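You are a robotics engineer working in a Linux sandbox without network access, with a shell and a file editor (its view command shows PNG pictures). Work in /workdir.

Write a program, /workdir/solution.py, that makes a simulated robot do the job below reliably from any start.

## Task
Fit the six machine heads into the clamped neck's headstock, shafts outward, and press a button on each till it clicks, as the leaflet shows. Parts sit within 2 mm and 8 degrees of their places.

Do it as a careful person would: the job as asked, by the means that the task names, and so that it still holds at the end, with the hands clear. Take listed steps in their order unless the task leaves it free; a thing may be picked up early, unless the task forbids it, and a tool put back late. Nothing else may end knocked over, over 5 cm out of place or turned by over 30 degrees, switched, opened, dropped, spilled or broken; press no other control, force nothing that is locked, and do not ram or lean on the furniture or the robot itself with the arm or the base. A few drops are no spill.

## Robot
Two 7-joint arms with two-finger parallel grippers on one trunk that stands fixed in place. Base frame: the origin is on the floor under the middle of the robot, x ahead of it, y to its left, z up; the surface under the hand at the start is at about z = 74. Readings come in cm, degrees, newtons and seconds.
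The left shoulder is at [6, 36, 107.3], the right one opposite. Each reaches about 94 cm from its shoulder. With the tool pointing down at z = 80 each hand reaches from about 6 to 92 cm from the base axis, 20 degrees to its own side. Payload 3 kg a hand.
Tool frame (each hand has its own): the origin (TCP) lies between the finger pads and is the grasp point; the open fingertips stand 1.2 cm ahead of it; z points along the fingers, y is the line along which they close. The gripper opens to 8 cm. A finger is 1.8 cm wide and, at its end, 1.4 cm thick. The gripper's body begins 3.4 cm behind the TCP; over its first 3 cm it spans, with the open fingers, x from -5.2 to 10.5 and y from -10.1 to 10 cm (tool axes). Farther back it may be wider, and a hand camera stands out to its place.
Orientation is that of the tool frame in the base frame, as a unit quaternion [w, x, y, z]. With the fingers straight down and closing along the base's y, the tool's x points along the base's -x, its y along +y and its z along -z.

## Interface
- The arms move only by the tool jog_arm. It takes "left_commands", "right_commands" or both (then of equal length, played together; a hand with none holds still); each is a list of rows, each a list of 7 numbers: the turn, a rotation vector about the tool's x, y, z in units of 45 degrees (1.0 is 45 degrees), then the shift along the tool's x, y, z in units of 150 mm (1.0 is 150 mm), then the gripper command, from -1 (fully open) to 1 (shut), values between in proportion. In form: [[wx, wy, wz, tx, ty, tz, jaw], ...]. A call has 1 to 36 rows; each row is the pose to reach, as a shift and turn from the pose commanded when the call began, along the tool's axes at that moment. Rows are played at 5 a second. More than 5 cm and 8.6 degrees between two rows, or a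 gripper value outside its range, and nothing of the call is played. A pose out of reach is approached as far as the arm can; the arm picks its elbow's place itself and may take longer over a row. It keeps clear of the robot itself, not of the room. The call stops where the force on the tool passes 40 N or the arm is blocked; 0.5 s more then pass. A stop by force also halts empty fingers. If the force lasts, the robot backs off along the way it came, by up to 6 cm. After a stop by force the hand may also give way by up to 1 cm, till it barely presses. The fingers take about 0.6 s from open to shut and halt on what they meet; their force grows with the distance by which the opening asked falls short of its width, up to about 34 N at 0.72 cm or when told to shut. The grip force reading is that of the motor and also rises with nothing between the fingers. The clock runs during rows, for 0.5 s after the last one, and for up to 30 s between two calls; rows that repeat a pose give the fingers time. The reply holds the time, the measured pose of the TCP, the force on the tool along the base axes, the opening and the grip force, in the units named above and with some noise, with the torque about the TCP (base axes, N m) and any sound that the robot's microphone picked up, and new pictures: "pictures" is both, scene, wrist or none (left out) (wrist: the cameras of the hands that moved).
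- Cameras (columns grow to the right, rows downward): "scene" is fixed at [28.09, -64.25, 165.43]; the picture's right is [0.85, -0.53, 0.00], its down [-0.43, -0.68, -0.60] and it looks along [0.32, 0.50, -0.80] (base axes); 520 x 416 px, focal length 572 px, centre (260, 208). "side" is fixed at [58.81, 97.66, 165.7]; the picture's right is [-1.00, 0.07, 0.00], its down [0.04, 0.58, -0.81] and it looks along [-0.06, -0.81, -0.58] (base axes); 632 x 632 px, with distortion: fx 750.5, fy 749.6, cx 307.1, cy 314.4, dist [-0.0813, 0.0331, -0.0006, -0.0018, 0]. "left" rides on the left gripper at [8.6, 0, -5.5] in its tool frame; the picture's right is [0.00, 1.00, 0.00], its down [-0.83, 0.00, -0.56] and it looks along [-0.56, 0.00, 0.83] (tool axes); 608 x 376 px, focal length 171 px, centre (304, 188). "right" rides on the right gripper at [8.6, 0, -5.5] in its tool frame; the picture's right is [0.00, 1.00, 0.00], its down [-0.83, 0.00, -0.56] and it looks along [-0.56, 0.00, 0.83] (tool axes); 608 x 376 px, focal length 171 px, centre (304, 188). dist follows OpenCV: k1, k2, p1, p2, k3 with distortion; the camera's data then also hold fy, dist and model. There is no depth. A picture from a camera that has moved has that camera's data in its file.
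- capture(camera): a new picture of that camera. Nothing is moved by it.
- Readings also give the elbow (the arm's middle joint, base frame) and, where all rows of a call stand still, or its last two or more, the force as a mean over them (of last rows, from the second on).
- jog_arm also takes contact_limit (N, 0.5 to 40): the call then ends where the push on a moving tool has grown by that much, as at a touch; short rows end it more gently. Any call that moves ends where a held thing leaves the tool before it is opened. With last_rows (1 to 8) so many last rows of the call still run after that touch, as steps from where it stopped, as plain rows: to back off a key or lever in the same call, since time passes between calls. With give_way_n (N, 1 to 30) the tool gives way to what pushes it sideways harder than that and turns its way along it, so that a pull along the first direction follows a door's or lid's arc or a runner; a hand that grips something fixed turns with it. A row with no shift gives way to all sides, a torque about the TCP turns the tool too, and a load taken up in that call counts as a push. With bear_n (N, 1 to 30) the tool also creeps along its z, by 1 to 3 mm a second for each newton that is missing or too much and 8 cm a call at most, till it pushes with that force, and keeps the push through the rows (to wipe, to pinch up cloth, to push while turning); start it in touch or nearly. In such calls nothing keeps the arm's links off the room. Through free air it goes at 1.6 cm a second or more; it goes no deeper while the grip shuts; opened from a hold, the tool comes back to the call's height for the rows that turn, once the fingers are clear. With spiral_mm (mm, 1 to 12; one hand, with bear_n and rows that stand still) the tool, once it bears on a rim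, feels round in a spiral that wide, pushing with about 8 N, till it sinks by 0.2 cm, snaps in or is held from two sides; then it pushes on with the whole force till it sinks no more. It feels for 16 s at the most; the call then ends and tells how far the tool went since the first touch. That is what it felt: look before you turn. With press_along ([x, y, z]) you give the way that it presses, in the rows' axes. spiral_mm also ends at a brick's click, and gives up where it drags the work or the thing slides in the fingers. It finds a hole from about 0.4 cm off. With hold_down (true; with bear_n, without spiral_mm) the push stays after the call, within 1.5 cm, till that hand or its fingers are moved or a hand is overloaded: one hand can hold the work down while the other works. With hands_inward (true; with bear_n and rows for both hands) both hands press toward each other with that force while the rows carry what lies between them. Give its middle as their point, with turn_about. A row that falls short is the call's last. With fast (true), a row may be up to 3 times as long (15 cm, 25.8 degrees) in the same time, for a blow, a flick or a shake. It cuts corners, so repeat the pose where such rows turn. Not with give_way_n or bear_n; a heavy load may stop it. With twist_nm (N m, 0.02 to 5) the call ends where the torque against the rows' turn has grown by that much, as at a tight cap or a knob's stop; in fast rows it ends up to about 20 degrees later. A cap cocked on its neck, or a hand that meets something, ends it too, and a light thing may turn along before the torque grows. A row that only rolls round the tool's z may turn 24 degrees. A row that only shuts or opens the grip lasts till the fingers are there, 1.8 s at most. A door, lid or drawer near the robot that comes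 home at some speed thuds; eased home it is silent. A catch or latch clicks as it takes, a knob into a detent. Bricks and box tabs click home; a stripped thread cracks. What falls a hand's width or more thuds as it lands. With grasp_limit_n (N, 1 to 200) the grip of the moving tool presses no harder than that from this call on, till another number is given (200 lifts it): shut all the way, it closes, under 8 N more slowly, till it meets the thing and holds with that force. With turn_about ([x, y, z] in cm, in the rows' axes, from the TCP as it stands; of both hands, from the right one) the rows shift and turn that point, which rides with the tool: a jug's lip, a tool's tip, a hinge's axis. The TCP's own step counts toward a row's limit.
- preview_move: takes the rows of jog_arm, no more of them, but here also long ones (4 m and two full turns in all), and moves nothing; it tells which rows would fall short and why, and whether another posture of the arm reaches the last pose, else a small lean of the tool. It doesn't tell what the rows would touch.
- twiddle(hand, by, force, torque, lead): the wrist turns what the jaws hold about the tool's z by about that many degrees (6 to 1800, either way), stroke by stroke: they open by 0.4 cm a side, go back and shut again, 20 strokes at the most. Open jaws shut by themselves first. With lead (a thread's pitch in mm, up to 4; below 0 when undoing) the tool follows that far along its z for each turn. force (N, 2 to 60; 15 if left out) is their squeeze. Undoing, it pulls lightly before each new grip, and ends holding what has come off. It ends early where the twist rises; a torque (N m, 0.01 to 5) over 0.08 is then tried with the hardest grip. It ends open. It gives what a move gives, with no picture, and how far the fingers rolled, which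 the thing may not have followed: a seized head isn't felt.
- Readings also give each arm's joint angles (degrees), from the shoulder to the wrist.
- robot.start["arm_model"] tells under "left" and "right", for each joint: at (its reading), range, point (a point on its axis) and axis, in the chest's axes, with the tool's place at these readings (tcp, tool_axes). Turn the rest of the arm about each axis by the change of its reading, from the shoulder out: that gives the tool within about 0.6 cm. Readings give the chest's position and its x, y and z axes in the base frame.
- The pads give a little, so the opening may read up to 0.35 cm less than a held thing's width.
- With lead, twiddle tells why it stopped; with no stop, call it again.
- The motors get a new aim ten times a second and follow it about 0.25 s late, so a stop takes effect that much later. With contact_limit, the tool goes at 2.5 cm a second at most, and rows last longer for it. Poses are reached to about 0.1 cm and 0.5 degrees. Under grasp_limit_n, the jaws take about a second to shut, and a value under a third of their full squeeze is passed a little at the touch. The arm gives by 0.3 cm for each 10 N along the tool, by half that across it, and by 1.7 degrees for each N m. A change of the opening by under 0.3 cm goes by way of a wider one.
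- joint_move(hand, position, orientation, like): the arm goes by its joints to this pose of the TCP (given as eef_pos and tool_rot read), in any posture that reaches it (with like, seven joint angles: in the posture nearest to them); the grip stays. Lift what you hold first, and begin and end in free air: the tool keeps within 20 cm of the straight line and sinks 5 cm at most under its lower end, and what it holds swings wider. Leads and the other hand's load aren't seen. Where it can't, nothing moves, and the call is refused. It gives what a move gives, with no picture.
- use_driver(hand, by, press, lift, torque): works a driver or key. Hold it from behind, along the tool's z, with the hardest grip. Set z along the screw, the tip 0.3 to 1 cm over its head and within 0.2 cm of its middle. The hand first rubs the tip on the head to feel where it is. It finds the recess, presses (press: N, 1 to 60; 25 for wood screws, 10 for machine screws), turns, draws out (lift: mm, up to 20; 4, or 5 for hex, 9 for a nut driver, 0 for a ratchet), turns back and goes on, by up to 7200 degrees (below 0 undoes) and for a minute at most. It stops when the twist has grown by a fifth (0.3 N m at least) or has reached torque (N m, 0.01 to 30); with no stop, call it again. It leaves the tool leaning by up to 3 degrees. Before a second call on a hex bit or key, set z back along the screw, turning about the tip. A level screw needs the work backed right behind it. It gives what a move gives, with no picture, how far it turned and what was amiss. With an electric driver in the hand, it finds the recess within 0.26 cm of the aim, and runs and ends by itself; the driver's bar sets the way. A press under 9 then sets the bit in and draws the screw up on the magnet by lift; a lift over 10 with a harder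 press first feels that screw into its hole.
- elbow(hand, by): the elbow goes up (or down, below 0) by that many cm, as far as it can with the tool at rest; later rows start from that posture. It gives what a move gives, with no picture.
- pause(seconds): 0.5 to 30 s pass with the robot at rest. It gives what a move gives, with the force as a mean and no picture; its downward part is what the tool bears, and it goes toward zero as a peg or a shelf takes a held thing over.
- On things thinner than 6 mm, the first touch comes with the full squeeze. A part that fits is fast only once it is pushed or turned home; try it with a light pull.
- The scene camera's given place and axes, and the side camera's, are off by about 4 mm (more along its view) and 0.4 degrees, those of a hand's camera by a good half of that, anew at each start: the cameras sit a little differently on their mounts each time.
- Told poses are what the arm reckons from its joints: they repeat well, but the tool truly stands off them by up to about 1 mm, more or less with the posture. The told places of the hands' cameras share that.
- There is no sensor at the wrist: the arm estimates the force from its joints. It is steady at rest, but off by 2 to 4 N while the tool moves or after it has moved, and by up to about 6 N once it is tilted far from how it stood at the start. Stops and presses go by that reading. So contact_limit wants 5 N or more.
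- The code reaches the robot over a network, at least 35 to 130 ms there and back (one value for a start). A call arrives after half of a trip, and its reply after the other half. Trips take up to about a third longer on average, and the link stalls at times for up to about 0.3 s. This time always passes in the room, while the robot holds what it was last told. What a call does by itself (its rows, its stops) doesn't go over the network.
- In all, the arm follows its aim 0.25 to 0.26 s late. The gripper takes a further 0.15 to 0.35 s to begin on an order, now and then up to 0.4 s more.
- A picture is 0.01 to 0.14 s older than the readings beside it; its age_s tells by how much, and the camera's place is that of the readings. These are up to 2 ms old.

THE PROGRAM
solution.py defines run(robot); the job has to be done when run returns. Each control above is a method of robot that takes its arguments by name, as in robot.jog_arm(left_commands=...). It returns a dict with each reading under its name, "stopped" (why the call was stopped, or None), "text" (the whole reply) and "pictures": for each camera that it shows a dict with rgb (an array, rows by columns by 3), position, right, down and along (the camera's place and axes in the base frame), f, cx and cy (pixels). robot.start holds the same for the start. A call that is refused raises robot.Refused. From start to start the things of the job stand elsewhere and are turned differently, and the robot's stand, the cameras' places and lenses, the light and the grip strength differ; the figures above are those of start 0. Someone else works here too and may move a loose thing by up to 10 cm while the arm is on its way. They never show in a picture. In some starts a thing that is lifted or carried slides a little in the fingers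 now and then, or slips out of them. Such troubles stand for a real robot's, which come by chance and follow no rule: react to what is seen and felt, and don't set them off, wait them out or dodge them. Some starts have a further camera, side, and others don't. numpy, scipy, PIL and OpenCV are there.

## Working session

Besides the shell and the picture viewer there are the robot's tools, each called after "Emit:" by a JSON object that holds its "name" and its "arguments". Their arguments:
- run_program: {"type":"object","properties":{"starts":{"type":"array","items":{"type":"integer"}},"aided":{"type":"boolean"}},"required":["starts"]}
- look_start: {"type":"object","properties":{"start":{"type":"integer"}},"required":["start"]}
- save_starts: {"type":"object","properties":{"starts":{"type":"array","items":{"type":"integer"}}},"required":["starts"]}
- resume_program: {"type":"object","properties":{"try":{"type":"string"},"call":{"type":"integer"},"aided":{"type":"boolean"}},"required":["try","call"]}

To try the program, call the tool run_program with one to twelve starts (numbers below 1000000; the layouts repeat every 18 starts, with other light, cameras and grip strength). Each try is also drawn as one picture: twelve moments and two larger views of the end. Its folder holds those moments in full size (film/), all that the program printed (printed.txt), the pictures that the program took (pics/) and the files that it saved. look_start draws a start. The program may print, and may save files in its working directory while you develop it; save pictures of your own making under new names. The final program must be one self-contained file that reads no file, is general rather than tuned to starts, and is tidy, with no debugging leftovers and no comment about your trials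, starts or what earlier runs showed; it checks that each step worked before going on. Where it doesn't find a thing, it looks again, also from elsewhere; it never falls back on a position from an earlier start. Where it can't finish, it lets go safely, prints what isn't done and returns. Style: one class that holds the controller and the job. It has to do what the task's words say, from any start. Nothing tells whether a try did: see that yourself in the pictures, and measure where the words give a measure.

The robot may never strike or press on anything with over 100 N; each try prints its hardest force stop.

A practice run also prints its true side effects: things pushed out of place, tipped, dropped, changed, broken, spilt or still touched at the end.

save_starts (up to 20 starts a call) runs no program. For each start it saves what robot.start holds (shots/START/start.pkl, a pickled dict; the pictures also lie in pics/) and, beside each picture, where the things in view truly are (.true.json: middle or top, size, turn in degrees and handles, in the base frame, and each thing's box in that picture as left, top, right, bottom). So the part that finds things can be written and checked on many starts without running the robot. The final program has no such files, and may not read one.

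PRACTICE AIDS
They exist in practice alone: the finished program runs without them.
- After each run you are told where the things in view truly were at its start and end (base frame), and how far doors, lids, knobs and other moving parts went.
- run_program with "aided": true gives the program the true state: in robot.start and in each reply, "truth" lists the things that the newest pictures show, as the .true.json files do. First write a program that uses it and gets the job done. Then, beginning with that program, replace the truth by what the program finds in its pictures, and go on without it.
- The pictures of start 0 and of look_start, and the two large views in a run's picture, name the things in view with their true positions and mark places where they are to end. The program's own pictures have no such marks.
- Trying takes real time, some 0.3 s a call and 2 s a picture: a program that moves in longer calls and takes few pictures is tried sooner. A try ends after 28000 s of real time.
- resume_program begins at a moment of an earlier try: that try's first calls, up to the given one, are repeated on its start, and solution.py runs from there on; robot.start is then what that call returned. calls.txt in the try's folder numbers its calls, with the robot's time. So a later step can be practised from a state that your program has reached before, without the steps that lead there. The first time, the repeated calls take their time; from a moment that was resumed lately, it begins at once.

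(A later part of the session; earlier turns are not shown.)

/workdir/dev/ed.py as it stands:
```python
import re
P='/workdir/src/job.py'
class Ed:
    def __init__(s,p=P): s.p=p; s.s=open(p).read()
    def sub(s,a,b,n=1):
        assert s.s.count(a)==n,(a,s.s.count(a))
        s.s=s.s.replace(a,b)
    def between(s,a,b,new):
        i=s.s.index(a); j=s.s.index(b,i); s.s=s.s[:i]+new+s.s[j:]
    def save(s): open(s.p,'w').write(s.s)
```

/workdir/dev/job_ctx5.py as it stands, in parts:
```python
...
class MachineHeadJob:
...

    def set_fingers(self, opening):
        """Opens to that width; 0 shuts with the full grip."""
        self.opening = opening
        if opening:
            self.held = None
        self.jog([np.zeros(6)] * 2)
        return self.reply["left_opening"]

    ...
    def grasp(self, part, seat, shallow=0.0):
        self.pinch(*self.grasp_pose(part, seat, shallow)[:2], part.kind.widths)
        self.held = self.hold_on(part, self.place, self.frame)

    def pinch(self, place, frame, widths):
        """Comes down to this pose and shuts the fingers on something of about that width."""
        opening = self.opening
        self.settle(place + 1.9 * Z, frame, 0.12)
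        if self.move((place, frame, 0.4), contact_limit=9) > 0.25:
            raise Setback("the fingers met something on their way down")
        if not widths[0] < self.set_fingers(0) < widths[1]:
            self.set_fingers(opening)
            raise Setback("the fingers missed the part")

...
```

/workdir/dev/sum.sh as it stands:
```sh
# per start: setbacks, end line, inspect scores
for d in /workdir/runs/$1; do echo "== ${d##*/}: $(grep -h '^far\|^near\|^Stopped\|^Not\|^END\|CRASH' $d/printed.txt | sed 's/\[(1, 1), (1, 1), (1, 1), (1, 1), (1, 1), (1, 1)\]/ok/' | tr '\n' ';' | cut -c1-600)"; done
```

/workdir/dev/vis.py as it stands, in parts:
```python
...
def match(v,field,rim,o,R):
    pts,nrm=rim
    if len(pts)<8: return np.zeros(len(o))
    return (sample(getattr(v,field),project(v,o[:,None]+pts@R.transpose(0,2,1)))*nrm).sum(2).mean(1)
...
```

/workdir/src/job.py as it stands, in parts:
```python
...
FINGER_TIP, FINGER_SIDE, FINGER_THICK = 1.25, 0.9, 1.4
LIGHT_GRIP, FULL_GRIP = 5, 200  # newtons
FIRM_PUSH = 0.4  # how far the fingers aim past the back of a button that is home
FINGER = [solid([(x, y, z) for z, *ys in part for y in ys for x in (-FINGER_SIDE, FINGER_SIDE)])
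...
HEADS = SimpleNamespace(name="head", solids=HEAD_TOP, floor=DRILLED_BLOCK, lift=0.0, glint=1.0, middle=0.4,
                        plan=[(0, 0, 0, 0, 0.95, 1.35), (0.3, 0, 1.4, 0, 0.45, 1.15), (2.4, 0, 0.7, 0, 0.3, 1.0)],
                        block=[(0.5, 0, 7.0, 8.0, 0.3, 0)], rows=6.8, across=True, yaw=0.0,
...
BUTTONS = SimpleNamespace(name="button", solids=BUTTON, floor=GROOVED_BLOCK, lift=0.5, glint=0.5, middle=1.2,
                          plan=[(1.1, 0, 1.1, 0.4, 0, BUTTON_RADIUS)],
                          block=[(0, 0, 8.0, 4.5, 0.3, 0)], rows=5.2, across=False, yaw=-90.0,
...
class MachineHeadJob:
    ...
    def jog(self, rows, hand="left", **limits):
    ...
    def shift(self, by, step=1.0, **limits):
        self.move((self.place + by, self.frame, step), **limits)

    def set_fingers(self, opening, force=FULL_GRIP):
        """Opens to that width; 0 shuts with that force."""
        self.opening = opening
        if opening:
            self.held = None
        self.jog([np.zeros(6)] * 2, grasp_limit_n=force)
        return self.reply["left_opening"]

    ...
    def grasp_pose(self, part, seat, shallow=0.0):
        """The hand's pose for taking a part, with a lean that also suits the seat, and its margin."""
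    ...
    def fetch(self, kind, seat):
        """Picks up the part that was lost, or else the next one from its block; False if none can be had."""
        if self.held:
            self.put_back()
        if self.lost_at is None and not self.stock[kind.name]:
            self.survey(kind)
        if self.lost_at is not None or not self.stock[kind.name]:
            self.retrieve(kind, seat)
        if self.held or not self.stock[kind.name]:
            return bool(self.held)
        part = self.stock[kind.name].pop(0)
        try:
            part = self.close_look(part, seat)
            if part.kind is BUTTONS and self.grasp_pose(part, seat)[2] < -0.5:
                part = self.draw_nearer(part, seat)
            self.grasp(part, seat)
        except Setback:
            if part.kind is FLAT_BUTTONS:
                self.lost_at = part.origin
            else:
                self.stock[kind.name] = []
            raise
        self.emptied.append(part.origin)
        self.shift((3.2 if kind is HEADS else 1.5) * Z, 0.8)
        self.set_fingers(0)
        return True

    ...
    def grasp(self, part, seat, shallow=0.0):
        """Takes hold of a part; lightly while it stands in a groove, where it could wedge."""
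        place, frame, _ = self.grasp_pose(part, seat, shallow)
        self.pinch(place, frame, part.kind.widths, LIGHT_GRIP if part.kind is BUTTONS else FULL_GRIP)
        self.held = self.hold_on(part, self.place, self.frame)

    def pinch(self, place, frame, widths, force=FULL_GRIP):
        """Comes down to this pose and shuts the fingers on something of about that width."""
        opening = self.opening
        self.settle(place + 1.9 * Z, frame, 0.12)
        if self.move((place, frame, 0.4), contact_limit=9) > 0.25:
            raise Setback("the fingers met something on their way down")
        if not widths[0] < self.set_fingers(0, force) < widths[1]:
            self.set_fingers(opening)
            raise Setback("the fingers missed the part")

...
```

Emit:
{"name": "resume_program", "arguments": {"try": "029_start28", "call": 274, "aided": true}}

```text
start 28: the program ran to its end; ended at 461 s after 4 calls; force stops 0; side effects: mh key2 is still touched; picture: runs/030_start28/film.png
truly, at the start (base frame, cm): machine head middle [39.2, 19.2, 76.6], turned -63.0 degrees; machine head middle [41.6, 14.5, 76.6], turned -63.0 degrees; machine head middle [43.9, 9.9, 76.6], turned -63.0 degrees; machine head middle [45.3, 22.2, 76.6], turned -63.0 degrees; machine head middle [47.6, 17.6, 76.6], turned -63.0 degrees; machine head middle [50.0, 13.0, 76.6], turned -63.0 degrees; tuning button middle [72.8, 19.3, 76.3], turned -54.0 degrees; tuning button middle [75.9, 15.1, 76.3], turned -54.0 degrees; tuning button middle [78.9, 10.9, 76.3], turned -54.0 degrees; tuning button middle [77.1, 22.4, 76.3], turned -54.0 degrees; tuning button middle [80.1, 18.2, 76.3], turned -54.0 degrees; tuning button middle [83.1, 14.0, 76.3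], turned -54.0 degrees; leaflet middle [86.2, -16.5, 87.3], turned -97.0 degrees
truly, at the end (base frame, cm): machine head middle [63.9, -11.0, 79.6], turned -90.0 degrees; machine head middle [63.9, -3.0, 79.6], turned -91.0 degrees; machine head middle [57.5, -7.0, 79.6], turned 89.0 degrees; machine head middle [63.9, -7.0, 79.6], turned -91.0 degrees; machine head middle [57.5, -11.0, 79.6], turned 89.0 degrees; machine head middle [57.5, -3.0, 79.6], turned 90.0 degrees; tuning button middle [66.4, -11.0, 80.9], turned 90.0 degrees; tuning button middle [66.5, -3.1, 80.9], turned 89.0 degrees; tuning button middle [78.8, 11.0, 80.8], turned -48.0 degrees; tuning button middle [66.4, -7.0, 80.9], turned 89.0 degrees; tuning button middle [55.0, -10.9, 80.9], turned 89.0 degrees; tuning button middle [82.7, 14.6, 76.2], turned -59.0 degrees; grooved walnut block middle [78.4, 16.7, 74.9], turned -59.0 degrees; leaflet middle [86.2, -16.5, 87.3], turned -97.0 degrees; drilled walnut block middle [44.7, 16.1, 75.6], turned -63.0 degrees
start 457.8 [79.06 10.75 77.44] [-55.4, -0.3, 0.0] F [-0.4, 0.6, 1.6] [0.11, -0.07, 0.18] op 0.8 5.8
      [([78.9, 11.0, 76.4], -45.0, 89, [75.2, 77.5]), ([83.4, 13.7, 76.3], 13.0, 90, [75.2, 77.4]), ([78.6, 16.8, 74.9], -60.0, 0, [74.0, 75.8])]
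up 459.0 [79.   10.77 78.9 ] [-55.3, -0.3, 0.0] F [-1.2, 0.0, -1.0] [0.25, -0.16, 0.12] op 0.79 5.0
      [([78.8, 11.0, 77.8], -47.0, 89, [76.7, 78.9]), ([82.7, 14.6, 76.2], -59.0, 49, [74.7, 77.8]), ([78.4, 16.7, 74.9], -59.0, 0, [74.0, 75.8])]
up 460.5 [79.   10.74 81.9 ] [-55.3, -0.3, 0.0] F [-1.1, 0.8, -1.5] [0.01, -0.02, 0.02] op 0.79 5.0
      [([78.8, 11.0, 80.8], -48.0, 89, [79.7, 81.9]), ([82.7, 14.6, 76.2], -59.0, 49, [74.7, 77.8]), ([78.4, 16.7, 74.9], -59.0, 0, [74.0, 75.8])]
```

```bash
cd /workdir/dev && python3 - <<'E'
from ed import Ed
e=Ed()
e.sub('''    def set_fingers(self, opening, force=FULL_GRIP):
        """Opens to that width; 0 shuts with that force."""''','''    def set_fingers(self, opening):
        """Opens to that width; 0 shuts with the full grip."""''')
e.sub('''        self.jog([np.zeros(6)] * 2, grasp_limit_n=force)''','''        self.jog([np.zeros(6)] * 2)''')
e.sub('''LIGHT_GRIP, FULL_GRIP = 5, 200  # newtons
''','')
e.sub('''        self.shift((3.2 if kind is HEADS else 1.5) * Z, 0.8)
        self.set_fingers(0)
''','''        self.shift((3.2 if kind is HEADS else 1.5) * Z, 0.8)
''')
e.sub('''        """Takes hold of a part; lightly while it stands in a groove, where it could wedge."""
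        place, frame, _ = self.grasp_pose(part, seat, shallow)
        self.pinch(place, frame, part.kind.widths, LIGHT_GRIP if part.kind is BUTTONS else FULL_GRIP)
''','''        self.pinch(*self.grasp_pose(part, seat, shallow)[:2], part.kind.widths)
''')
e.sub('''    def pinch(self, place, frame, widths, force=FULL_GRIP):''','''    def pinch(self, place, frame, widths):''')
e.sub('''widths[0] < self.set_fingers(0, force) < widths[1]''','''widths[0] < self.set_fingers(0) < widths[1]''')
e.save()
E
cd ..
python3 - <<'E'
import re,glob,numpy as np
for d in sorted(glob.glob('runs/027_*')+glob.glob('runs/029_*')):
    h=[];b=[];w=[]
    for l in open(d+'/printed.txt'):
        m=re.match(r'  FITT head_in_hand\S+ (\S+) \[(.*?)\] \[(.*?)\]',l)
        if m:
            c=np.array(m[2].split(),float); a=np.array(m[3].split(),float); yaw=(a[0]+90)%180-90
            h.append('%.1f/%.0f/%.0f'%(.3-c[2],c[4],yaw) if abs(.3-c[2])>.15 or abs(c[4])>3 or abs(yaw)>3 else '.')
        m=re.match(r'  FIT mouth_in_hand\S+ (\S+) \[(.*?)\]',l)
        if m:
            c=np.array(m[2].split(),float); b.append('%.1f/%.1f/%.0f'%(c[0],.3-c[2],c[4]) if abs(.3-c[2])>.2 or abs(c[4])>4 or abs(c[0])>.17 else '.')
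    print(d[-2:],'H',*h,' B',*b[:12])
E
```

```text
18 H . . . . . .  B . . . . 0.0/0.2/-1 0.0/0.0/-4 . . -0.1/0.9/-6
19 H -0.1/1/-9 . . . . .  B . . . . . .
20 H . 0.0/1/-12 . . . .  B . . . . . .
21 H . . . . . .  B . . . . . .
22 H . . . . . .  B . . . . . .
23 H . . . . . .  B . . . . . . .
24 H . . -0.0/1/11 -0.2/1/-10 . 0.0/-0/-6  B . . . . . .
25 H . . . . . .  B . . . . . .
26 H . . . . . . .  B . . -0.0/-0.3/-6 . . .
27 H . . . . . .  B . . . . . . . 0.1/0.0/6
28 H . -0.1/0/-6 . . . .  B . . . . . .
29 H . . . -0.0/1/-8 . .  B . 0.0/0.3/2 . 0.1/0.3/6 0.1/0.4/2 . .
30 H -0.0/1/-9 . . -0.0/1/11 . 0.0/1/-6  B . . -0.1/-0.2/-6 . . .
31 H . . . . . .  B . . . . . .
32 H . . . . . .  B . . . . . .
33 H . . . . . .  B . . . . . .
34 H . . . . . .  B . . . . . . . .
36 H . . . . . .  B . . . . . .
```

```bash
cd /workdir && wc -l src/job.py && ls dev runs | head -100
```

```text
1017 src/job.py
dev:
allfit.py
as1.py
ba.py
base.py
bh.py
bi.py
blk.py
bs.py
build.sh
cal1.py
cb.py
e1.py
e2.py
e3.py
e4.py
e5.py
e6.py
ed.py
ex.py
exp1.py
exp2.py
exp3.py
exp4.py
exp5.py
exp6.py
fm.py
full.sh
geo.py
gf.py
hooks.py
job_029.py
job_ctx4.py
job_ctx5.py
lay.py
log.sh
mont.py
off.py
rec.sh
rect.py
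slips.py
sum.sh
sv.py
sv2.py
sz.py
t.py
v0.py
vis.py

runs:
002_start0
003_start0
004_start0
005_start0
006_start0
007_start0
008_start0
009_start0
009_start1
009_start2
009_start3
010_start10
010_start11
010_start12
010_start13
010_start14
010_start15
010_start4
010_start5
010_start6
010_start7
010_start8
010_start9
011_start0
012_start0
013_start1
014_start0
014_start1
014_start11
014_start12
015_start11
015_start12
015_start17
015_start6
016_start10
016_start13
016_start14
016_start15
016_start16
016_start2
016_start3
016_start4
016_start5
016_start7
016_start8
016_start9
017_start1
017_start13
017_start2
017_start3
```

```bash
cd /workdir && sed -n 1,520p src/job.py
```

```text
"""Fits six machine heads into a headstock and presses a button on each.

The left arm does the work, guided by its hand camera. Lengths are in cm and
angles in degrees. A "frame" is a rotation matrix with z up; its x runs along
a head's shaft, from a button's collar to its back, or, for the hand, away from
the camera.
"""
import re
from contextlib import suppress
from itertools import permutations, product
from types import SimpleNamespace

import cv2
import numpy as np
from numpy.linalg import norm
from scipy.optimize import least_squares
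from scipy.spatial import ConvexHull
from scipy.spatial.transform import Rotation
from scipy.stats import qmc

X, Y, Z = np.eye(3)
DOWN = np.diag([-1.0, 1.0, -1.0])  # tool axes of an upright frame
SAMPLES = np.vstack([np.zeros(6), 2 * qmc.Halton(6, scramble=False).random(2500) - 1])


def upright(yaw, pitch=0.0, roll=0.0):
    return Rotation.from_euler("ZYX", [yaw, pitch, roll], degrees=True).as_matrix()


def angles(frame):
    """Yaw, pitch and roll, with the yaw in the range that the left wrist can turn through."""
    yaw, pitch, roll = Rotation.from_matrix(frame).as_euler("ZYX", degrees=True)
    return np.array([(yaw + 250) % 360 - 250, pitch, roll])


def solid(points):
    points = np.array(points, float)
    return SimpleNamespace(points=points, planes=np.unique(ConvexHull(points).equations.round(5), axis=0))


def rod(axis, stations, height=0.0):
    """A round solid; stations are pairs of a place along the axis and a radius."""
    turn = np.linspace(0, 2 * np.pi, 24, endpoint=False)
    ring = np.outer(np.cos(turn), np.roll(axis, 1)) + np.outer(np.sin(turn), np.roll(axis, 2))
    return solid(np.vstack([height * Z + at * axis + radius * ring for at, radius in stations]))


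def slab(corners, low, high):
    return solid([(x, side * y, z) for x, y in corners for side in (1, -1) for z in (low, high)])


# Heights are counted from the headstock's top face.
TABLE, DRILLED_BLOCK, GROOVED_BLOCK, CRUISE = -6.2, -3.0, -4.4, 8.0
HOLES = np.array([(side * 2.3, row * 4.0, 0.0) for side in (1, -1) for row in (-1, 0, 1)])

# A head's origin is where its post leaves the housing.
SHAFT_HEIGHT, SHAFT_STOP, SHAFT_END, POST_LENGTH = 0.7, 2.33, 3.33, 2.6
HEAD_TOP = [rod(Z, [(1.08, 0.97), (1.27, 0.65), (1.35, 0.2)]),
            slab([(-1.55, 0.355), (-0.6, 0.355)], 0.0, 0.29),
            rod(X, [(-1.12, 0.445), (-0.6, 0.445)], SHAFT_HEIGHT),
            rod(X, [(0.6, 0.445), (1.86, 0.445)], SHAFT_HEIGHT),
            rod(X, [(1.5, 0.33), (SHAFT_STOP, 0.33)], SHAFT_HEIGHT),
            rod(X, [(2.0, 0.19), (SHAFT_END, 0.19)], SHAFT_HEIGHT)]
HEAD = HEAD_TOP + [rod(Z, [(0.0, 0.95), (1.05, 0.95)]),
                   rod(Z, [(0.0, 0.48), (-1.03, 0.48), (-1.28, 0.3)]),
                   rod(Z, [(-1.0, 0.3), (-POST_LENGTH, 0.3)])]

# A button's origin is the mouth of its bore; in an upright frame it stands on its edge.
BUTTON_LENGTH, BUTTON_MIDDLE, BUTTON_RADIUS = 2.2, 1.38, 1.07
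BUTTON = [solid([(x, y, side * z) for y in (-0.4, 0.4) for side in (1, -1) for x, z in
                 [(0.58, 0.4), (0.81, BUTTON_RADIUS), (1.87, BUTTON_RADIUS), (2.1, 0.97), (BUTTON_LENGTH, 0.82)]]),
          rod(X, [(0.0, 0.4), (0.7, 0.4)]),
          rod(X, [(-0.03, 0.2), (-0.02, 0.2)])]
BUTTON_CORNERS = np.vstack([body.points for body in BUTTON])

# The hand, in its upright frame: one finger from its pad outward, and the underside of the body.
FINGER_TIP, FINGER_SIDE, FINGER_THICK = 1.25, 0.9, 1.4
FIRM_PUSH = 0.4  # how far the fingers aim past the back of a button that is home
FINGER = [solid([(x, y, z) for z, *ys in part for y in ys for x in (-FINGER_SIDE, FINGER_SIDE)])
          for part in ([(-FINGER_TIP, 0, 1.45), (0.9, 0, 1.9)], [(0, 0.9, 1.7), (3.4, 1.3, 4.6)])]
FINGER_SKIN = np.array([(x, y, z) for z, *ys in ((-FINGER_TIP, 0, 1.45), (-0.2, 0, 1.7), (0.9, 0, 2.5), (2.2, 0.9, 3.6))
                        for y in np.linspace(*ys, 3) for x in np.linspace(-FINGER_SIDE, FINGER_SIDE, 5)])
UNDERSIDE = np.array([(x, y, z) for x, z in ((-3.2, 8), (-2.6, 5.5), (-2.1, 3.4), (0, 3.4), (2.1, 3.4), (2.6, 5.5), (3.2, 8))
                      for y in np.linspace(-10, 10, 15)]
                     + [(x, y, z) for x, z in ((-10.8, 6.6), (-9.6, 4.6), (-8.4, 5.2), (-7.2, 5.8), (3.6, 4.3), (5.3, 4.3), (5.3, 7))
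                        for y in (-1.7, 0, 1.7)])

# A plan lists boxes as seen from above: x, y, half length, half width, rounding, height of the top.
NECK_PLAN = [(0, -30, 5.0, 38.9, 0, -5.0), (0, 0, 3.8, 7.9, 0, 0), (0, -12, 2.7, 4, 0, 1.5), (0, -38, 4.6, 23, 0, 3.5)]
BOARD_SCREWS = np.array([(3.7, 7.5, -5.0), (-3.7, 7.5, -5.0)])

# The kinds of loose part. lift is the origin's height over the top of its block, which is at floor.
HEADS = SimpleNamespace(name="head", solids=HEAD_TOP, floor=DRILLED_BLOCK, lift=0.0, glint=1.0, middle=0.4,
                        plan=[(0, 0, 0, 0, 0.95, 1.35), (0.3, 0, 1.4, 0, 0.45, 1.15), (2.4, 0, 0.7, 0, 0.3, 1.0)],
                        block=[(0.5, 0, 7.0, 8.0, 0.3, 0)], rows=6.8, across=True, yaw=0.0,
                        opening=3.4, widths=(1.4, 2.2), release=2.6, sure=0.38)
BUTTONS = SimpleNamespace(name="button", solids=BUTTON, floor=GROOVED_BLOCK, lift=0.5, glint=0.5, middle=1.2,
                          plan=[(1.1, 0, 1.1, 0.4, 0, BUTTON_RADIUS)],
                          block=[(0, 0, 8.0, 4.5, 0.3, 0)], rows=5.2, across=False, yaw=-90.0,
                          opening=2.2, widths=(0.5, 1.0), release=2.0, sure=0.58)
FLAT_BUTTONS = SimpleNamespace(name="button", solids=[solid(body.points @ upright(0, 0, 90)) for body in BUTTON],
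                               lift=0.4, middle=1.2, plan=[(1.4, 0, 0.8, BUTTON_RADIUS, 0, 0.4)],
                               opening=3.4, widths=(1.8, 2.4), release=2.55, sure=0.55)


def part_at(kind, origin, frame):
    return SimpleNamespace(kind=kind, origin=origin, frame=frame)


class Setback(Exception):
    """A step did not work; it can be tried again."""


class MachineHeadJob:
    def __init__(self, robot):
        self.robot = robot
        self.take(robot.start)
        self.shoulder = np.array(robot.start["chest position"]) + (6.0, 36.0, 0.0)
        self.opening = 8.0
        self.mount = np.zeros(6)
        self.centre, self.neck = None, None
        self.seats = []
        self.blocks = {}
        self.stock = {"head": [], "button": []}
        self.emptied = []
        self.overviews = []
        self.held = None
        self.lost_at = None
        self.examined = []
        self.clicked = False

    # ------------------------------------------------------------------ moving

    def take(self, reply):
        self.reply = reply
        self.place, self.frame = self.pose_of("left")
        return reply

    def pose_of(self, hand):
        w, x, y, z = self.reply[hand + "_tool_rot"]
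        return np.array(self.reply[hand + "_eef_pos"], float), Rotation.from_quat([x, y, z, w]).as_matrix() @ DOWN

    def jog(self, rows, hand="left", **limits):
        jaw = 1 - self.opening / 4 if hand == "left" else -1.0
        try:
            self.take(self.robot.jog_arm(**{hand + "_commands": [[*map(float, row), jaw] for row in rows]}, **limits))
        except self.robot.Refused as refusal:
            raise Setback(f"a move was refused: {refusal}") from refusal
        for sound in re.findall(r"\b(snap|pop)\b", self.reply["text"]):
            self.clicked = sound == "snap"
        if self.held and self.reply["left_opening"] < 0.3 or "left the tool" in (self.reply["stopped"] or ""):
            self.held, self.lost_at = None, self.place
            raise Setback("the part slipped out of the fingers")
        if self.reply["stopped"] and "contact_limit" not in limits:
            raise Setback(f"the arm was stopped: {self.reply['stopped']}")

    def move(self, *stops, hand="left", **limits):
        """Passes through stops of (place, frame, cm per row); returns how far it ends from the last."""
        place, frame = self.pose_of(hand)
        turn, track = angles(frame), []
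        for goal, goal_frame, step in stops:
            aim = angles(goal_frame)
            count = int(max(norm(goal - place) / step, norm(aim - turn) / 7.5)) + 1
            track += [(place + (goal - place) * k, upright(*(turn + (aim - turn) * k)))
                      for k in np.arange(1, count + 1) / count]
            place, turn = goal, aim
        track.append(track[-1])
        while track:
            here, frame = self.pose_of(hand)
            tool, rows = frame @ DOWN, []
            while track and len(rows) < 36:
                rotation = Rotation.from_matrix(tool.T @ track[0][1] @ DOWN).as_rotvec(degrees=True)
                if norm(rotation) > 160:
                    break
                rows.append([*rotation / 45, *tool.T @ (track.pop(0)[0] - here) / 15])
            self.jog(rows, hand, **limits)
            if self.reply["stopped"] or track and norm(self.pose_of(hand)[0] - here - tool @ rows[-1][3:] * 15) > 0.8:
                break
        return norm(place - self.pose_of(hand)[0])

    def settle(self, place, frame, within=0.04):
        for _ in range(3):
            if self.move((place, frame, 1.0)) < within:
                break

    def shift(self, by, step=1.0, **limits):
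        self.move((self.place + by, self.frame, step), **limits)

    def set_fingers(self, opening):
        """Opens to that width; 0 shuts with the full grip."""
        self.opening = opening
        if opening:
            self.held = None
        self.jog([np.zeros(6)] * 2)
        return self.reply["left_opening"]

    def travel(self, place, frame, over=0.0):
        """Goes up, across and down. Longer ways lead over everything at cruising height, and the hand
        turns only on the robot's side of the neck, where it is clear of the leaflet."""
        far = norm((place - self.place)[:2]) > 6 or abs(angles(frame) - angles(self.frame))[0] > 20
        level = self.centre[2] + CRUISE if far else max(self.place[2], place[2] + over)
        ends = [np.r_[p[:2], max(p[2], level)] for p in (self.place, place)]
        step, lane = 1.0, []
        if far:
            step, outward = 3.0, self.neck[:, 0]
            lane = [(end - outward * max((end - self.centre) @ outward + 2, 0), turn, 4.0)
                    for end, turn in zip(ends, (self.frame, frame))]
        goal = (place, frame, min(step, 2.5))
        if self.move((ends[0], self.frame, step), *lane, (ends[1], frame, step + 1), goal) > 0.5 and self.move(goal) > 1.0:
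            raise Setback("a pose is out of reach")

    def known_parts(self):
        """The parts that are fitted, and those that wait in their blocks."""
        parts = self.stock["head"] + self.stock["button"]
        parts += [part_at(HEADS, seat.origin, seat.frame) for seat in self.seats if seat.head]
        return parts + [part_at(FLAT_BUTTONS, seat.origin + seat.frame @ (SHAFT_STOP, 0, SHAFT_HEIGHT), seat.frame)
                        for seat in self.seats if seat.threaded]

    def headroom(self, points, gap):
        """How far the points could all sink before one meets something that is within gap of it sideways."""
        things = [(self.centre, self.neck, NECK_PLAN)]
        things += [(block.origin, block.frame, block.kind.block) for block in self.blocks.values()]
        things += [(part.origin, part.frame, part.kind.plan) for part in self.known_parts()]
        origins, frames, boxes = map(np.array, zip(*[(*pose, box) for *pose, plan in things for box in plan]))
        local = (points - origins[:, None]) @ frames
        outside = norm((abs(local[..., :2] - boxes[:, None, :2]) - boxes[:, None, 2:4]).clip(0), axis=2)
        heights = (local[..., 2] - boxes[:, 5:])[outside <= boxes[:, 4:5] + gap]
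        return heights.min(initial=points[:, 2].min() - self.centre[2] - TABLE)

    def slack(self, place, frame):
        """How much reach the left arm has to spare at this pose."""
        wrist = place + 20.7 * frame[:, 2] - self.shoulder
        radial = wrist - frame[:, 2] * (wrist @ frame[:, 2])
        return 70.4 - norm(wrist - 8.8 * radial / norm(radial))

    def margin(self, place, frame):
        """Zero if the arm reaches this pose with ease and the hand's body is clear; below zero if not."""
        return min(self.slack(place, frame), 3 * (self.headroom(place + UNDERSIDE @ frame.T, 0.5) - 0.3), 0.0)

    def within_reach(self, place, frame):
        """Draws a viewpoint toward the shoulder till the hand can take it."""
        for _ in range(30):
            if self.margin(place, frame) == 0 and self.clear_of_leaflet(place, frame):
                break
            place = place + (self.shoulder - place) / 80
        return place, frame

    def lean(self, pose, pitches, rolls=(0,), then=lambda pitch: 0.0):
        """Of the poses pose(pitch, roll), the least leaning one that the hand can take, and its margin."""
        options = []
        for pitch in pitches:
            later = then(pitch)
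            for roll in rolls:
                place, frame = pose(pitch, roll)
                margin = self.margin(place, frame) + later
                options.append((30 * margin - abs(pitch) - 1.5 * abs(roll), place, frame, margin))
        return max(options, key=lambda option: option[0])[1:]

    @staticmethod
    def finger_drop(frame, opening):
        """How far the lowest corner of the fingertips lies under the TCP."""
        return abs(frame[2]) @ (FINGER_SIDE, opening / 2 + FINGER_THICK, FINGER_TIP)

    # ------------------------------------------------------------------ seeing

    def look(self):
        picture = self.robot.capture(camera="left")["pictures"]["left"]
        axes = Rotation.from_matrix(np.stack([picture[k] for k in ("right", "down", "along")], 1)).as_matrix()
        view = SimpleNamespace(rgb=picture["rgb"].astype(np.float32), f=picture["f"],
                               centre=np.array([picture["cx"], picture["cy"]]) - 0.5,
                               told=(np.array(picture["position"], float), axes),
                               place=self.place, frame=self.frame, opening=self.reply["left_opening"])
        # Edge maps hold the doubled angle of the gradient in brightness and hue, so either side may be the brighter.
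        soft = np.dstack([cv2.GaussianBlur(11 * np.sqrt(view.rgb).mean(2), (0, 0), 0.6),
                          300 * np.diff(np.log(cv2.GaussianBlur(view.rgb, (0, 0), 1.0) + 8), axis=2)])
        gx, gy = (cv2.Sobel(soft, -1, *order, scale=1 / 8) for order in ((1, 0), (0, 1)))
        xx, yy, xy = (gx * gx).sum(2), (gy * gy).sum(2), (gx * gy).sum(2)
        energy = (xx + yy + 16)[..., None]
        view.edges = np.dstack([xx - yy, 2 * xy]) / energy
        view.sharp = view.edges * (energy / 100) ** 0.25
        view.wide = cv2.GaussianBlur(view.sharp, (0, 0), 1.2)
        return self.mounted(view, self.mount)

    @staticmethod
    def mounted(view, mount):
        """Corrects the camera's told pose by the shift and turn of its mount."""
        eye, axes = view.told
        view.eye, view.axes = eye + axes @ mount[:3], axes @ Rotation.from_rotvec(mount[3:]).as_matrix()
        return view

    @staticmethod
    def project(view, points):
        local = (points - view.eye) @ view.axes
        return view.centre + view.f * local[..., :2] / np.maximum(local[..., 2:], 0.1)

    @staticmethod
    def sample(image, pixels, order=cv2.INTER_LINEAR):
        pixels = pixels.astype(np.float32)
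        return cv2.remap(image, pixels[..., 0], pixels[..., 1], order)

    @staticmethod
    def hidden(body, points, eye, margin):
        """Which points lie in the convex body or behind it."""
        outside = points @ body.planes[:, :3].T + body.planes[:, 3] - margin
        rate = (eye - points) @ body.planes[:, :3].T
        crossing = -outside / np.where(abs(rate) < 1e-9, 1e-9, rate)
        return np.where(rate < 0, crossing, 0).max(1).clip(0) < np.where(rate >= 0, crossing, 1).min(1)

    def in_sight(self, view, points):
        """Which points lie in the picture, hidden neither by the fingers nor by the hand's body."""
        pixels = self.project(view, points)
        seen = (pixels > 1).all(1) & (pixels < (view.rgb.shape[1] - 2, 0.855 * view.rgb.shape[0])).all(1)
        for side, part in product((1, -1), FINGER):
            ends = [(p - view.place) @ view.frame * (1, side, 1) - view.opening / 2 * Y for p in (points, view.eye)]
            seen &= ~self.hidden(part, *ends, 0.05)
        return seen

    def outline(self, view, solids, origin, frame, floor):
        """The visible outline: points in the part's frame, and the doubled angles of their normals."""
        points, normals = [], []
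        for body in solids:
            pixels = self.project(view, origin + body.points @ frame.T).astype(np.float32)
            hull = cv2.convexHull(pixels, returnPoints=False)[:, 0]
            corners, sides = body.points[hull], pixels[np.roll(hull, -1)] - pixels[hull]
            run = np.r_[0, np.cumsum(norm(sides, axis=1))]
            at = np.arange(0.75, run[-1], 1.5)
            k = np.searchsorted(run, at) - 1
            rim = corners[k] + ((at - run[k]) / np.diff(run)[k])[:, None] * (np.roll(corners, -1, 0) - corners)[k]
            seen = np.ones(len(rim), bool)
            for other in solids:
                if other is not body:
                    seen &= ~self.hidden(other, rim, (view.eye - origin) @ frame, 0.01)
            doubled = 2 * np.arctan2(sides[k, 0], -sides[k, 1])
            points.append(rim[seen])
            normals.append(np.stack([np.cos(doubled), np.sin(doubled)], 1)[seen])
        points, normals = np.vstack(points), np.vstack(normals)
        world = origin + points @ frame.T
        seen = (world[:, 2] > floor) & self.in_sight(view, world)
        return points[seen], normals[seen]

    def fit(self, views, solids, origin, frame, spread, pivot=(0, 0, 0), floor=0.0, pull=0.0, tries=1500, stages=6):
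        """The pose near the given one whose outline best follows the edges in the pictures.

        spread bounds the shift along and the turn about the part's axes through pivot; pull weighs against each.
        """
        def poses(changes):
            frames = frame @ Rotation.from_rotvec(changes[:, 3:], degrees=True).as_matrix()
            return origin + (changes[:, :3] + pivot) @ frame.T - frames @ np.array(pivot, float), frames

        def scores(edges, changes):
            origins, frames = poses(changes)
            total = np.zeros(len(changes))
            for view in views:
                points, normals = self.outline(view, solids, origins[0], frames[0], floor)
                if len(points) >= 8:
                    pixels = self.project(view, origins[:, None] + points @ frames.transpose(0, 2, 1))
                    total += (self.sample(getattr(view, edges), pixels) * normals).sum(2).mean(1)
            return total / len(views)

        spread, best = np.array(spread, float), np.zeros(6)
        for stage, width in enumerate([1, 0.35, 0.18, 0.09, 0.045, 0.02][:stages]):
            changes = np.clip(best + width * spread * SAMPLES[:200 if stage else tries], -spread, spread)
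            merit = scores("wide" if stage < 2 else "sharp", changes)
            merit = merit - (pull * (changes / np.maximum(spread, 1e-9)) ** 2).sum(1)
            best = changes[merit.argmax()]
        origins, frames = poses(best[None])
        return SimpleNamespace(origin=origins[0], frame=frames[0], change=best, merit=merit.max(),
                               score=scores("edges", best[None])[0])

    def fit_turned(self, views, solids, origin, frame, yaws, spread, pivot=(0, 0, 0), **options):
        """The best of fits begun at several turns about the part's z; a near tie goes to the lesser turn."""
        found = []
        for yaw in yaws:
            turned = frame @ upright(yaw)
            part = self.fit(views, solids, origin + (frame - turned) @ np.array(pivot, float), turned, spread, pivot,
                            **options)
            found.append((part.merit * (1 - abs(yaw) / 4500), part))
        return max(found, key=lambda option: option[0])[1]

    @staticmethod
    def nearest_in_line(view, seen, expected):
        """A picture gives no depth: the point on the line of sight that is nearest to the expected one."""
        ray = (seen - view.eye) / norm(seen - view.eye)
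        return seen + ray * ((expected - seen) @ ray)

    # ------------------------------------------------------------------ the headstock

    def hole_pattern(self, view, height, half=30.0, cell=0.125):
        """Six dark spots on red wood: their score, middle and yaw."""
        steps = np.arange(-half, half, cell)
        grid = np.stack(np.broadcast_arrays(view.place[0] + steps[:, None], view.place[1] + steps, height), -1)
        top = self.sample(view.rgb, self.project(view, grid), cv2.INTER_CUBIC)
        radius = np.hypot(*np.mgrid[-8:9, -8:9]) * cell
        inner, ring = (cv2.filter2D(top, -1, (mask / mask.sum()).astype(np.float32))
                       for mask in (radius < 0.35, (radius > 0.7) & (radius < 0.95)))
        red = np.clip((ring[..., 0] / (ring[..., 1] + 1) - 1.1) / 0.15, 0, 1)
        dark = np.sqrt(cv2.dilate(np.clip(1 - inner[..., 0] / (ring[..., 0] + 1), 0, 0.5) * red, np.ones((3, 3))))
        found = []
        for yaw in np.arange(-90.0, 90.0, 2.0):
            shifts = np.round(HOLES @ upright(yaw).T / cell).astype(int)
            total = cv2.GaussianBlur(sum(np.roll(dark, -s[:2], (0, 1)) for s in shifts) / 6, (0, 0), 0.8)
            found.append((total.max(), grid[np.unravel_index(total.argmax(), total.shape)], yaw))
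        return max(found, key=lambda f: f[0])

    def hole_rim(self, view, hole, reach):
        """Pixels of a hole's rim, their outward normals, and the directions in which they lie from its middle."""
        if reach is None:
            u, v = self.project(view, hole).astype(int)
            window = cv2.GaussianBlur(view.rgb[..., 0], (0, 0), 3)[v - 9:v + 10, u - 9:u + 10]
            row, column = np.unravel_index(window.argmin(), window.shape)
            return np.array([[u - 9.0 + column, v - 9.0 + row]] * 2), np.eye(2), np.zeros((2, 3))
        turn = np.linspace(0, 2 * np.pi, 40, endpoint=False)
        spokes = np.stack([np.cos(turn), np.sin(turn), 0 * turn], 1)
        pixels = self.project(view, hole + 0.5 * spokes)
        normals = (np.roll(pixels, -1, 0) - np.roll(pixels, 1, 0)) @ [[0, -1], [1, 0]]
        normals *= (np.sign(((pixels - pixels.mean(0)) * normals).sum(1)) / norm(normals, axis=1))[:, None]
        steps = np.arange(-reach, reach + 0.01, 0.25)
        profile = self.sample(view.rgb[..., 0], pixels[:, None] + normals[:, None] * steps[:, None], cv2.INTER_CUBIC)
        rise = profile[:, 2:] - profile[:, :-2]
        k = np.clip(rise.argmax(1), 1, rise.shape[1] - 2)
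        before, peak, after = (rise[np.arange(len(k)), k + shift] for shift in (-1, 0, 1))
        offset = steps[k + 1] + 0.25 * np.clip(0.5 * (before - after) / np.minimum(before - 2 * peak + after, -1e-6), -1, 1)
        clear = peak > 5
        return (pixels + normals * offset[:, None])[clear], normals[clear], spokes[clear]

    def adjust(self, views, centre, yaw):
        """Solves for the headstock's pose and the camera's mount together; also gives the misfit in pixels."""
        def holes(x):
            return x[:3] + HOLES @ upright(x[3]).T

        def misfit(x, rims):
            places = holes(x)
            for view in views:
                self.mounted(view, x[4:10])
            return np.concatenate([((self.project(view, places[k] + x[10] * spokes) - pixels) * normals).sum(1)
                                   for view, k, pixels, normals, spokes in rims]
                                  + [0.3 * x[4:7], 20 * x[7:10], 0.1 * (x[10:] - 0.5)])

        x = np.r_[centre, yaw, np.zeros(6), 0.5]
        for reach in (None, 4, 3, 2, 2):
            rims = []
            for view in views:
                self.mounted(view, x[4:10])
                clear = [self.in_sight(view, hole + 1.2 * np.array([X, -X, Y, -Y])).all() for hole in holes(x)]
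                rims += [(view, k, *self.hole_rim(view, hole, reach)) for k, hole in enumerate(holes(x)) if clear[k]]
            result = least_squares(misfit, x, loss="soft_l1", f_scale=0.3, x_scale="jac", args=(rims,))
            x = result.x
        return x, np.median(abs(result.fun)) if len(result.fun) > 300 else np.inf

    def find_headstock(self):
        for x, y in ((60, 8), (52, -4), (62, -10), (60, 22), (42, 8)):
            self.move((np.array([x, y, 107.0]), upright(0), 4.0))
            score, centre, yaw = self.hole_pattern(self.look(), 74.0 - TABLE)
            if score < 0.3:
                continue
            self.centre, self.neck, views = centre, upright(yaw), []
            for offset, turn, pitch in (((2, 0, 9), 0, 0), ((0, 0, 5), 0, 15), ((2, 0, 5), 0, -20),
                                        ((0, -3, 6), -90, 0), ((-4, 0, 5), -180, 0)):
                self.move((*self.within_reach(centre + self.neck @ offset, upright(yaw + turn, pitch)), 3.5))
                views.append(self.look())
            solution, misfit = self.adjust(views, centre, yaw)
            if misfit < 0.5:
                self.centre, self.neck, self.mount = solution[:3], upright(solution[3]), solution[4:10]
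                self.seats = [SimpleNamespace(name=f"{'far' if hole[0] > 0 else 'near'} hole {k % 3 + 1}",
                                              origin=self.centre + self.neck @ hole,
                                              frame=self.neck @ upright(0 if hole[0] > 0 else 180),
                                              head=False, threaded=False, button=False, setbacks=[])
                              for k, hole in enumerate(HOLES)]
                return
            self.shift((107.0 - self.place[2]) * Z, 4.0)
        raise Setback("the headstock was not found")

    # ------------------------------------------------------------------ the loose parts

    def pale_spots(self, view, height):
        """Where small pale things lie, if they are at that height; the known parts are left out."""
        pale = cv2.GaussianBlur(view.rgb[..., [0, 2]].min(2), (0, 0), 1.0)
        size = int(3.5 * view.f / (view.eye[2] - height)) | 1
        ground = cv2.morphologyEx(pale, cv2.MORPH_OPEN, np.ones((size, size), np.uint8))
        around = cv2.medianBlur(pale.astype(np.uint8), size + 8)
        view.dull = np.float32(around < 1.5 * np.percentile(around[:len(around) // 2], 40))
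        mask = np.uint8((pale > 1.45 * around + 10) & (pale > ground + 25))
        known = np.zeros_like(mask)
        for part in self.known_parts():
            for body in part.kind.solids:
                pixels = self.project(view, part.origin + body.points @ part.frame.T)
                cv2.fillConvexPoly(known, cv2.convexHull(pixels.round().astype(np.int32)), 1)
        mask[cv2.dilate(known, np.ones((7, 7))) > 0] = 0
        mask = cv2.morphologyEx(mask, cv2.MORPH_CLOSE, np.ones((size // 4 | 1,) * 2, np.uint8))
        _, _, stats, middles = cv2.connectedComponentsWithStats(mask)
        spots = []
        for pixel, area in zip(middles[1:], stats[1:, cv2.CC_STAT_AREA]):
            ray = view.axes @ np.r_[(pixel - view.centre) / view.f, 1]
            depth = (height - view.eye[2]) / ray[2]
            if 0 < depth < 70 and 0.4 < area * (depth / view.f) ** 2 < 9:
                spots.append(view.eye + depth * ray)
        return [spot for spot in spots if self.in_sight(view, spot[None])[0]]

    def clear_of_leaflet(self, place, frame):
        """Behind the neck the hand stays over table that a picture has shown: the pale leaflet hides its own place."""
        feet = (place + UNDERSIDE @ frame.T) * (1, 1, 0) + (self.centre[2] + TABLE) * Z
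        clear = (feet - self.centre) @ self.neck[:, 0] < 9.5
        for view in self.overviews:
            if not clear.all():
                clear |= self.in_sight(view, feet) & (self.sample(view.dull, self.project(view, feet)[None])[0] > 0.5)
        return clear.all()

    @staticmethod
    def rack(kind, spots):
        """The most spots that stand in two rows of three like these parts in their block, and the parts' yaw."""
        best, spots = (0.0, [], kind.yaw), [spot * (1, 1, 0) for spot in spots]
        for first, second in permutations(spots, 2):
            if abs(norm(second - first) - 5.2) > 0.7:
                continue
            along = (second - first) / norm(second - first)
            for back, side in product((0, 1), (1, -1)):
                slots = [first + (k - back) * 5.2 * along + row * side * kind.rows * np.cross(Z, along)
                         for k in range(3) for row in range(2)]
                misses = norm(np.array(spots)[:, None] - slots, axis=2).min(1)
                merit = np.sum(np.where(misses < 1.1, 1 - 0.2 * misses, 0))
```

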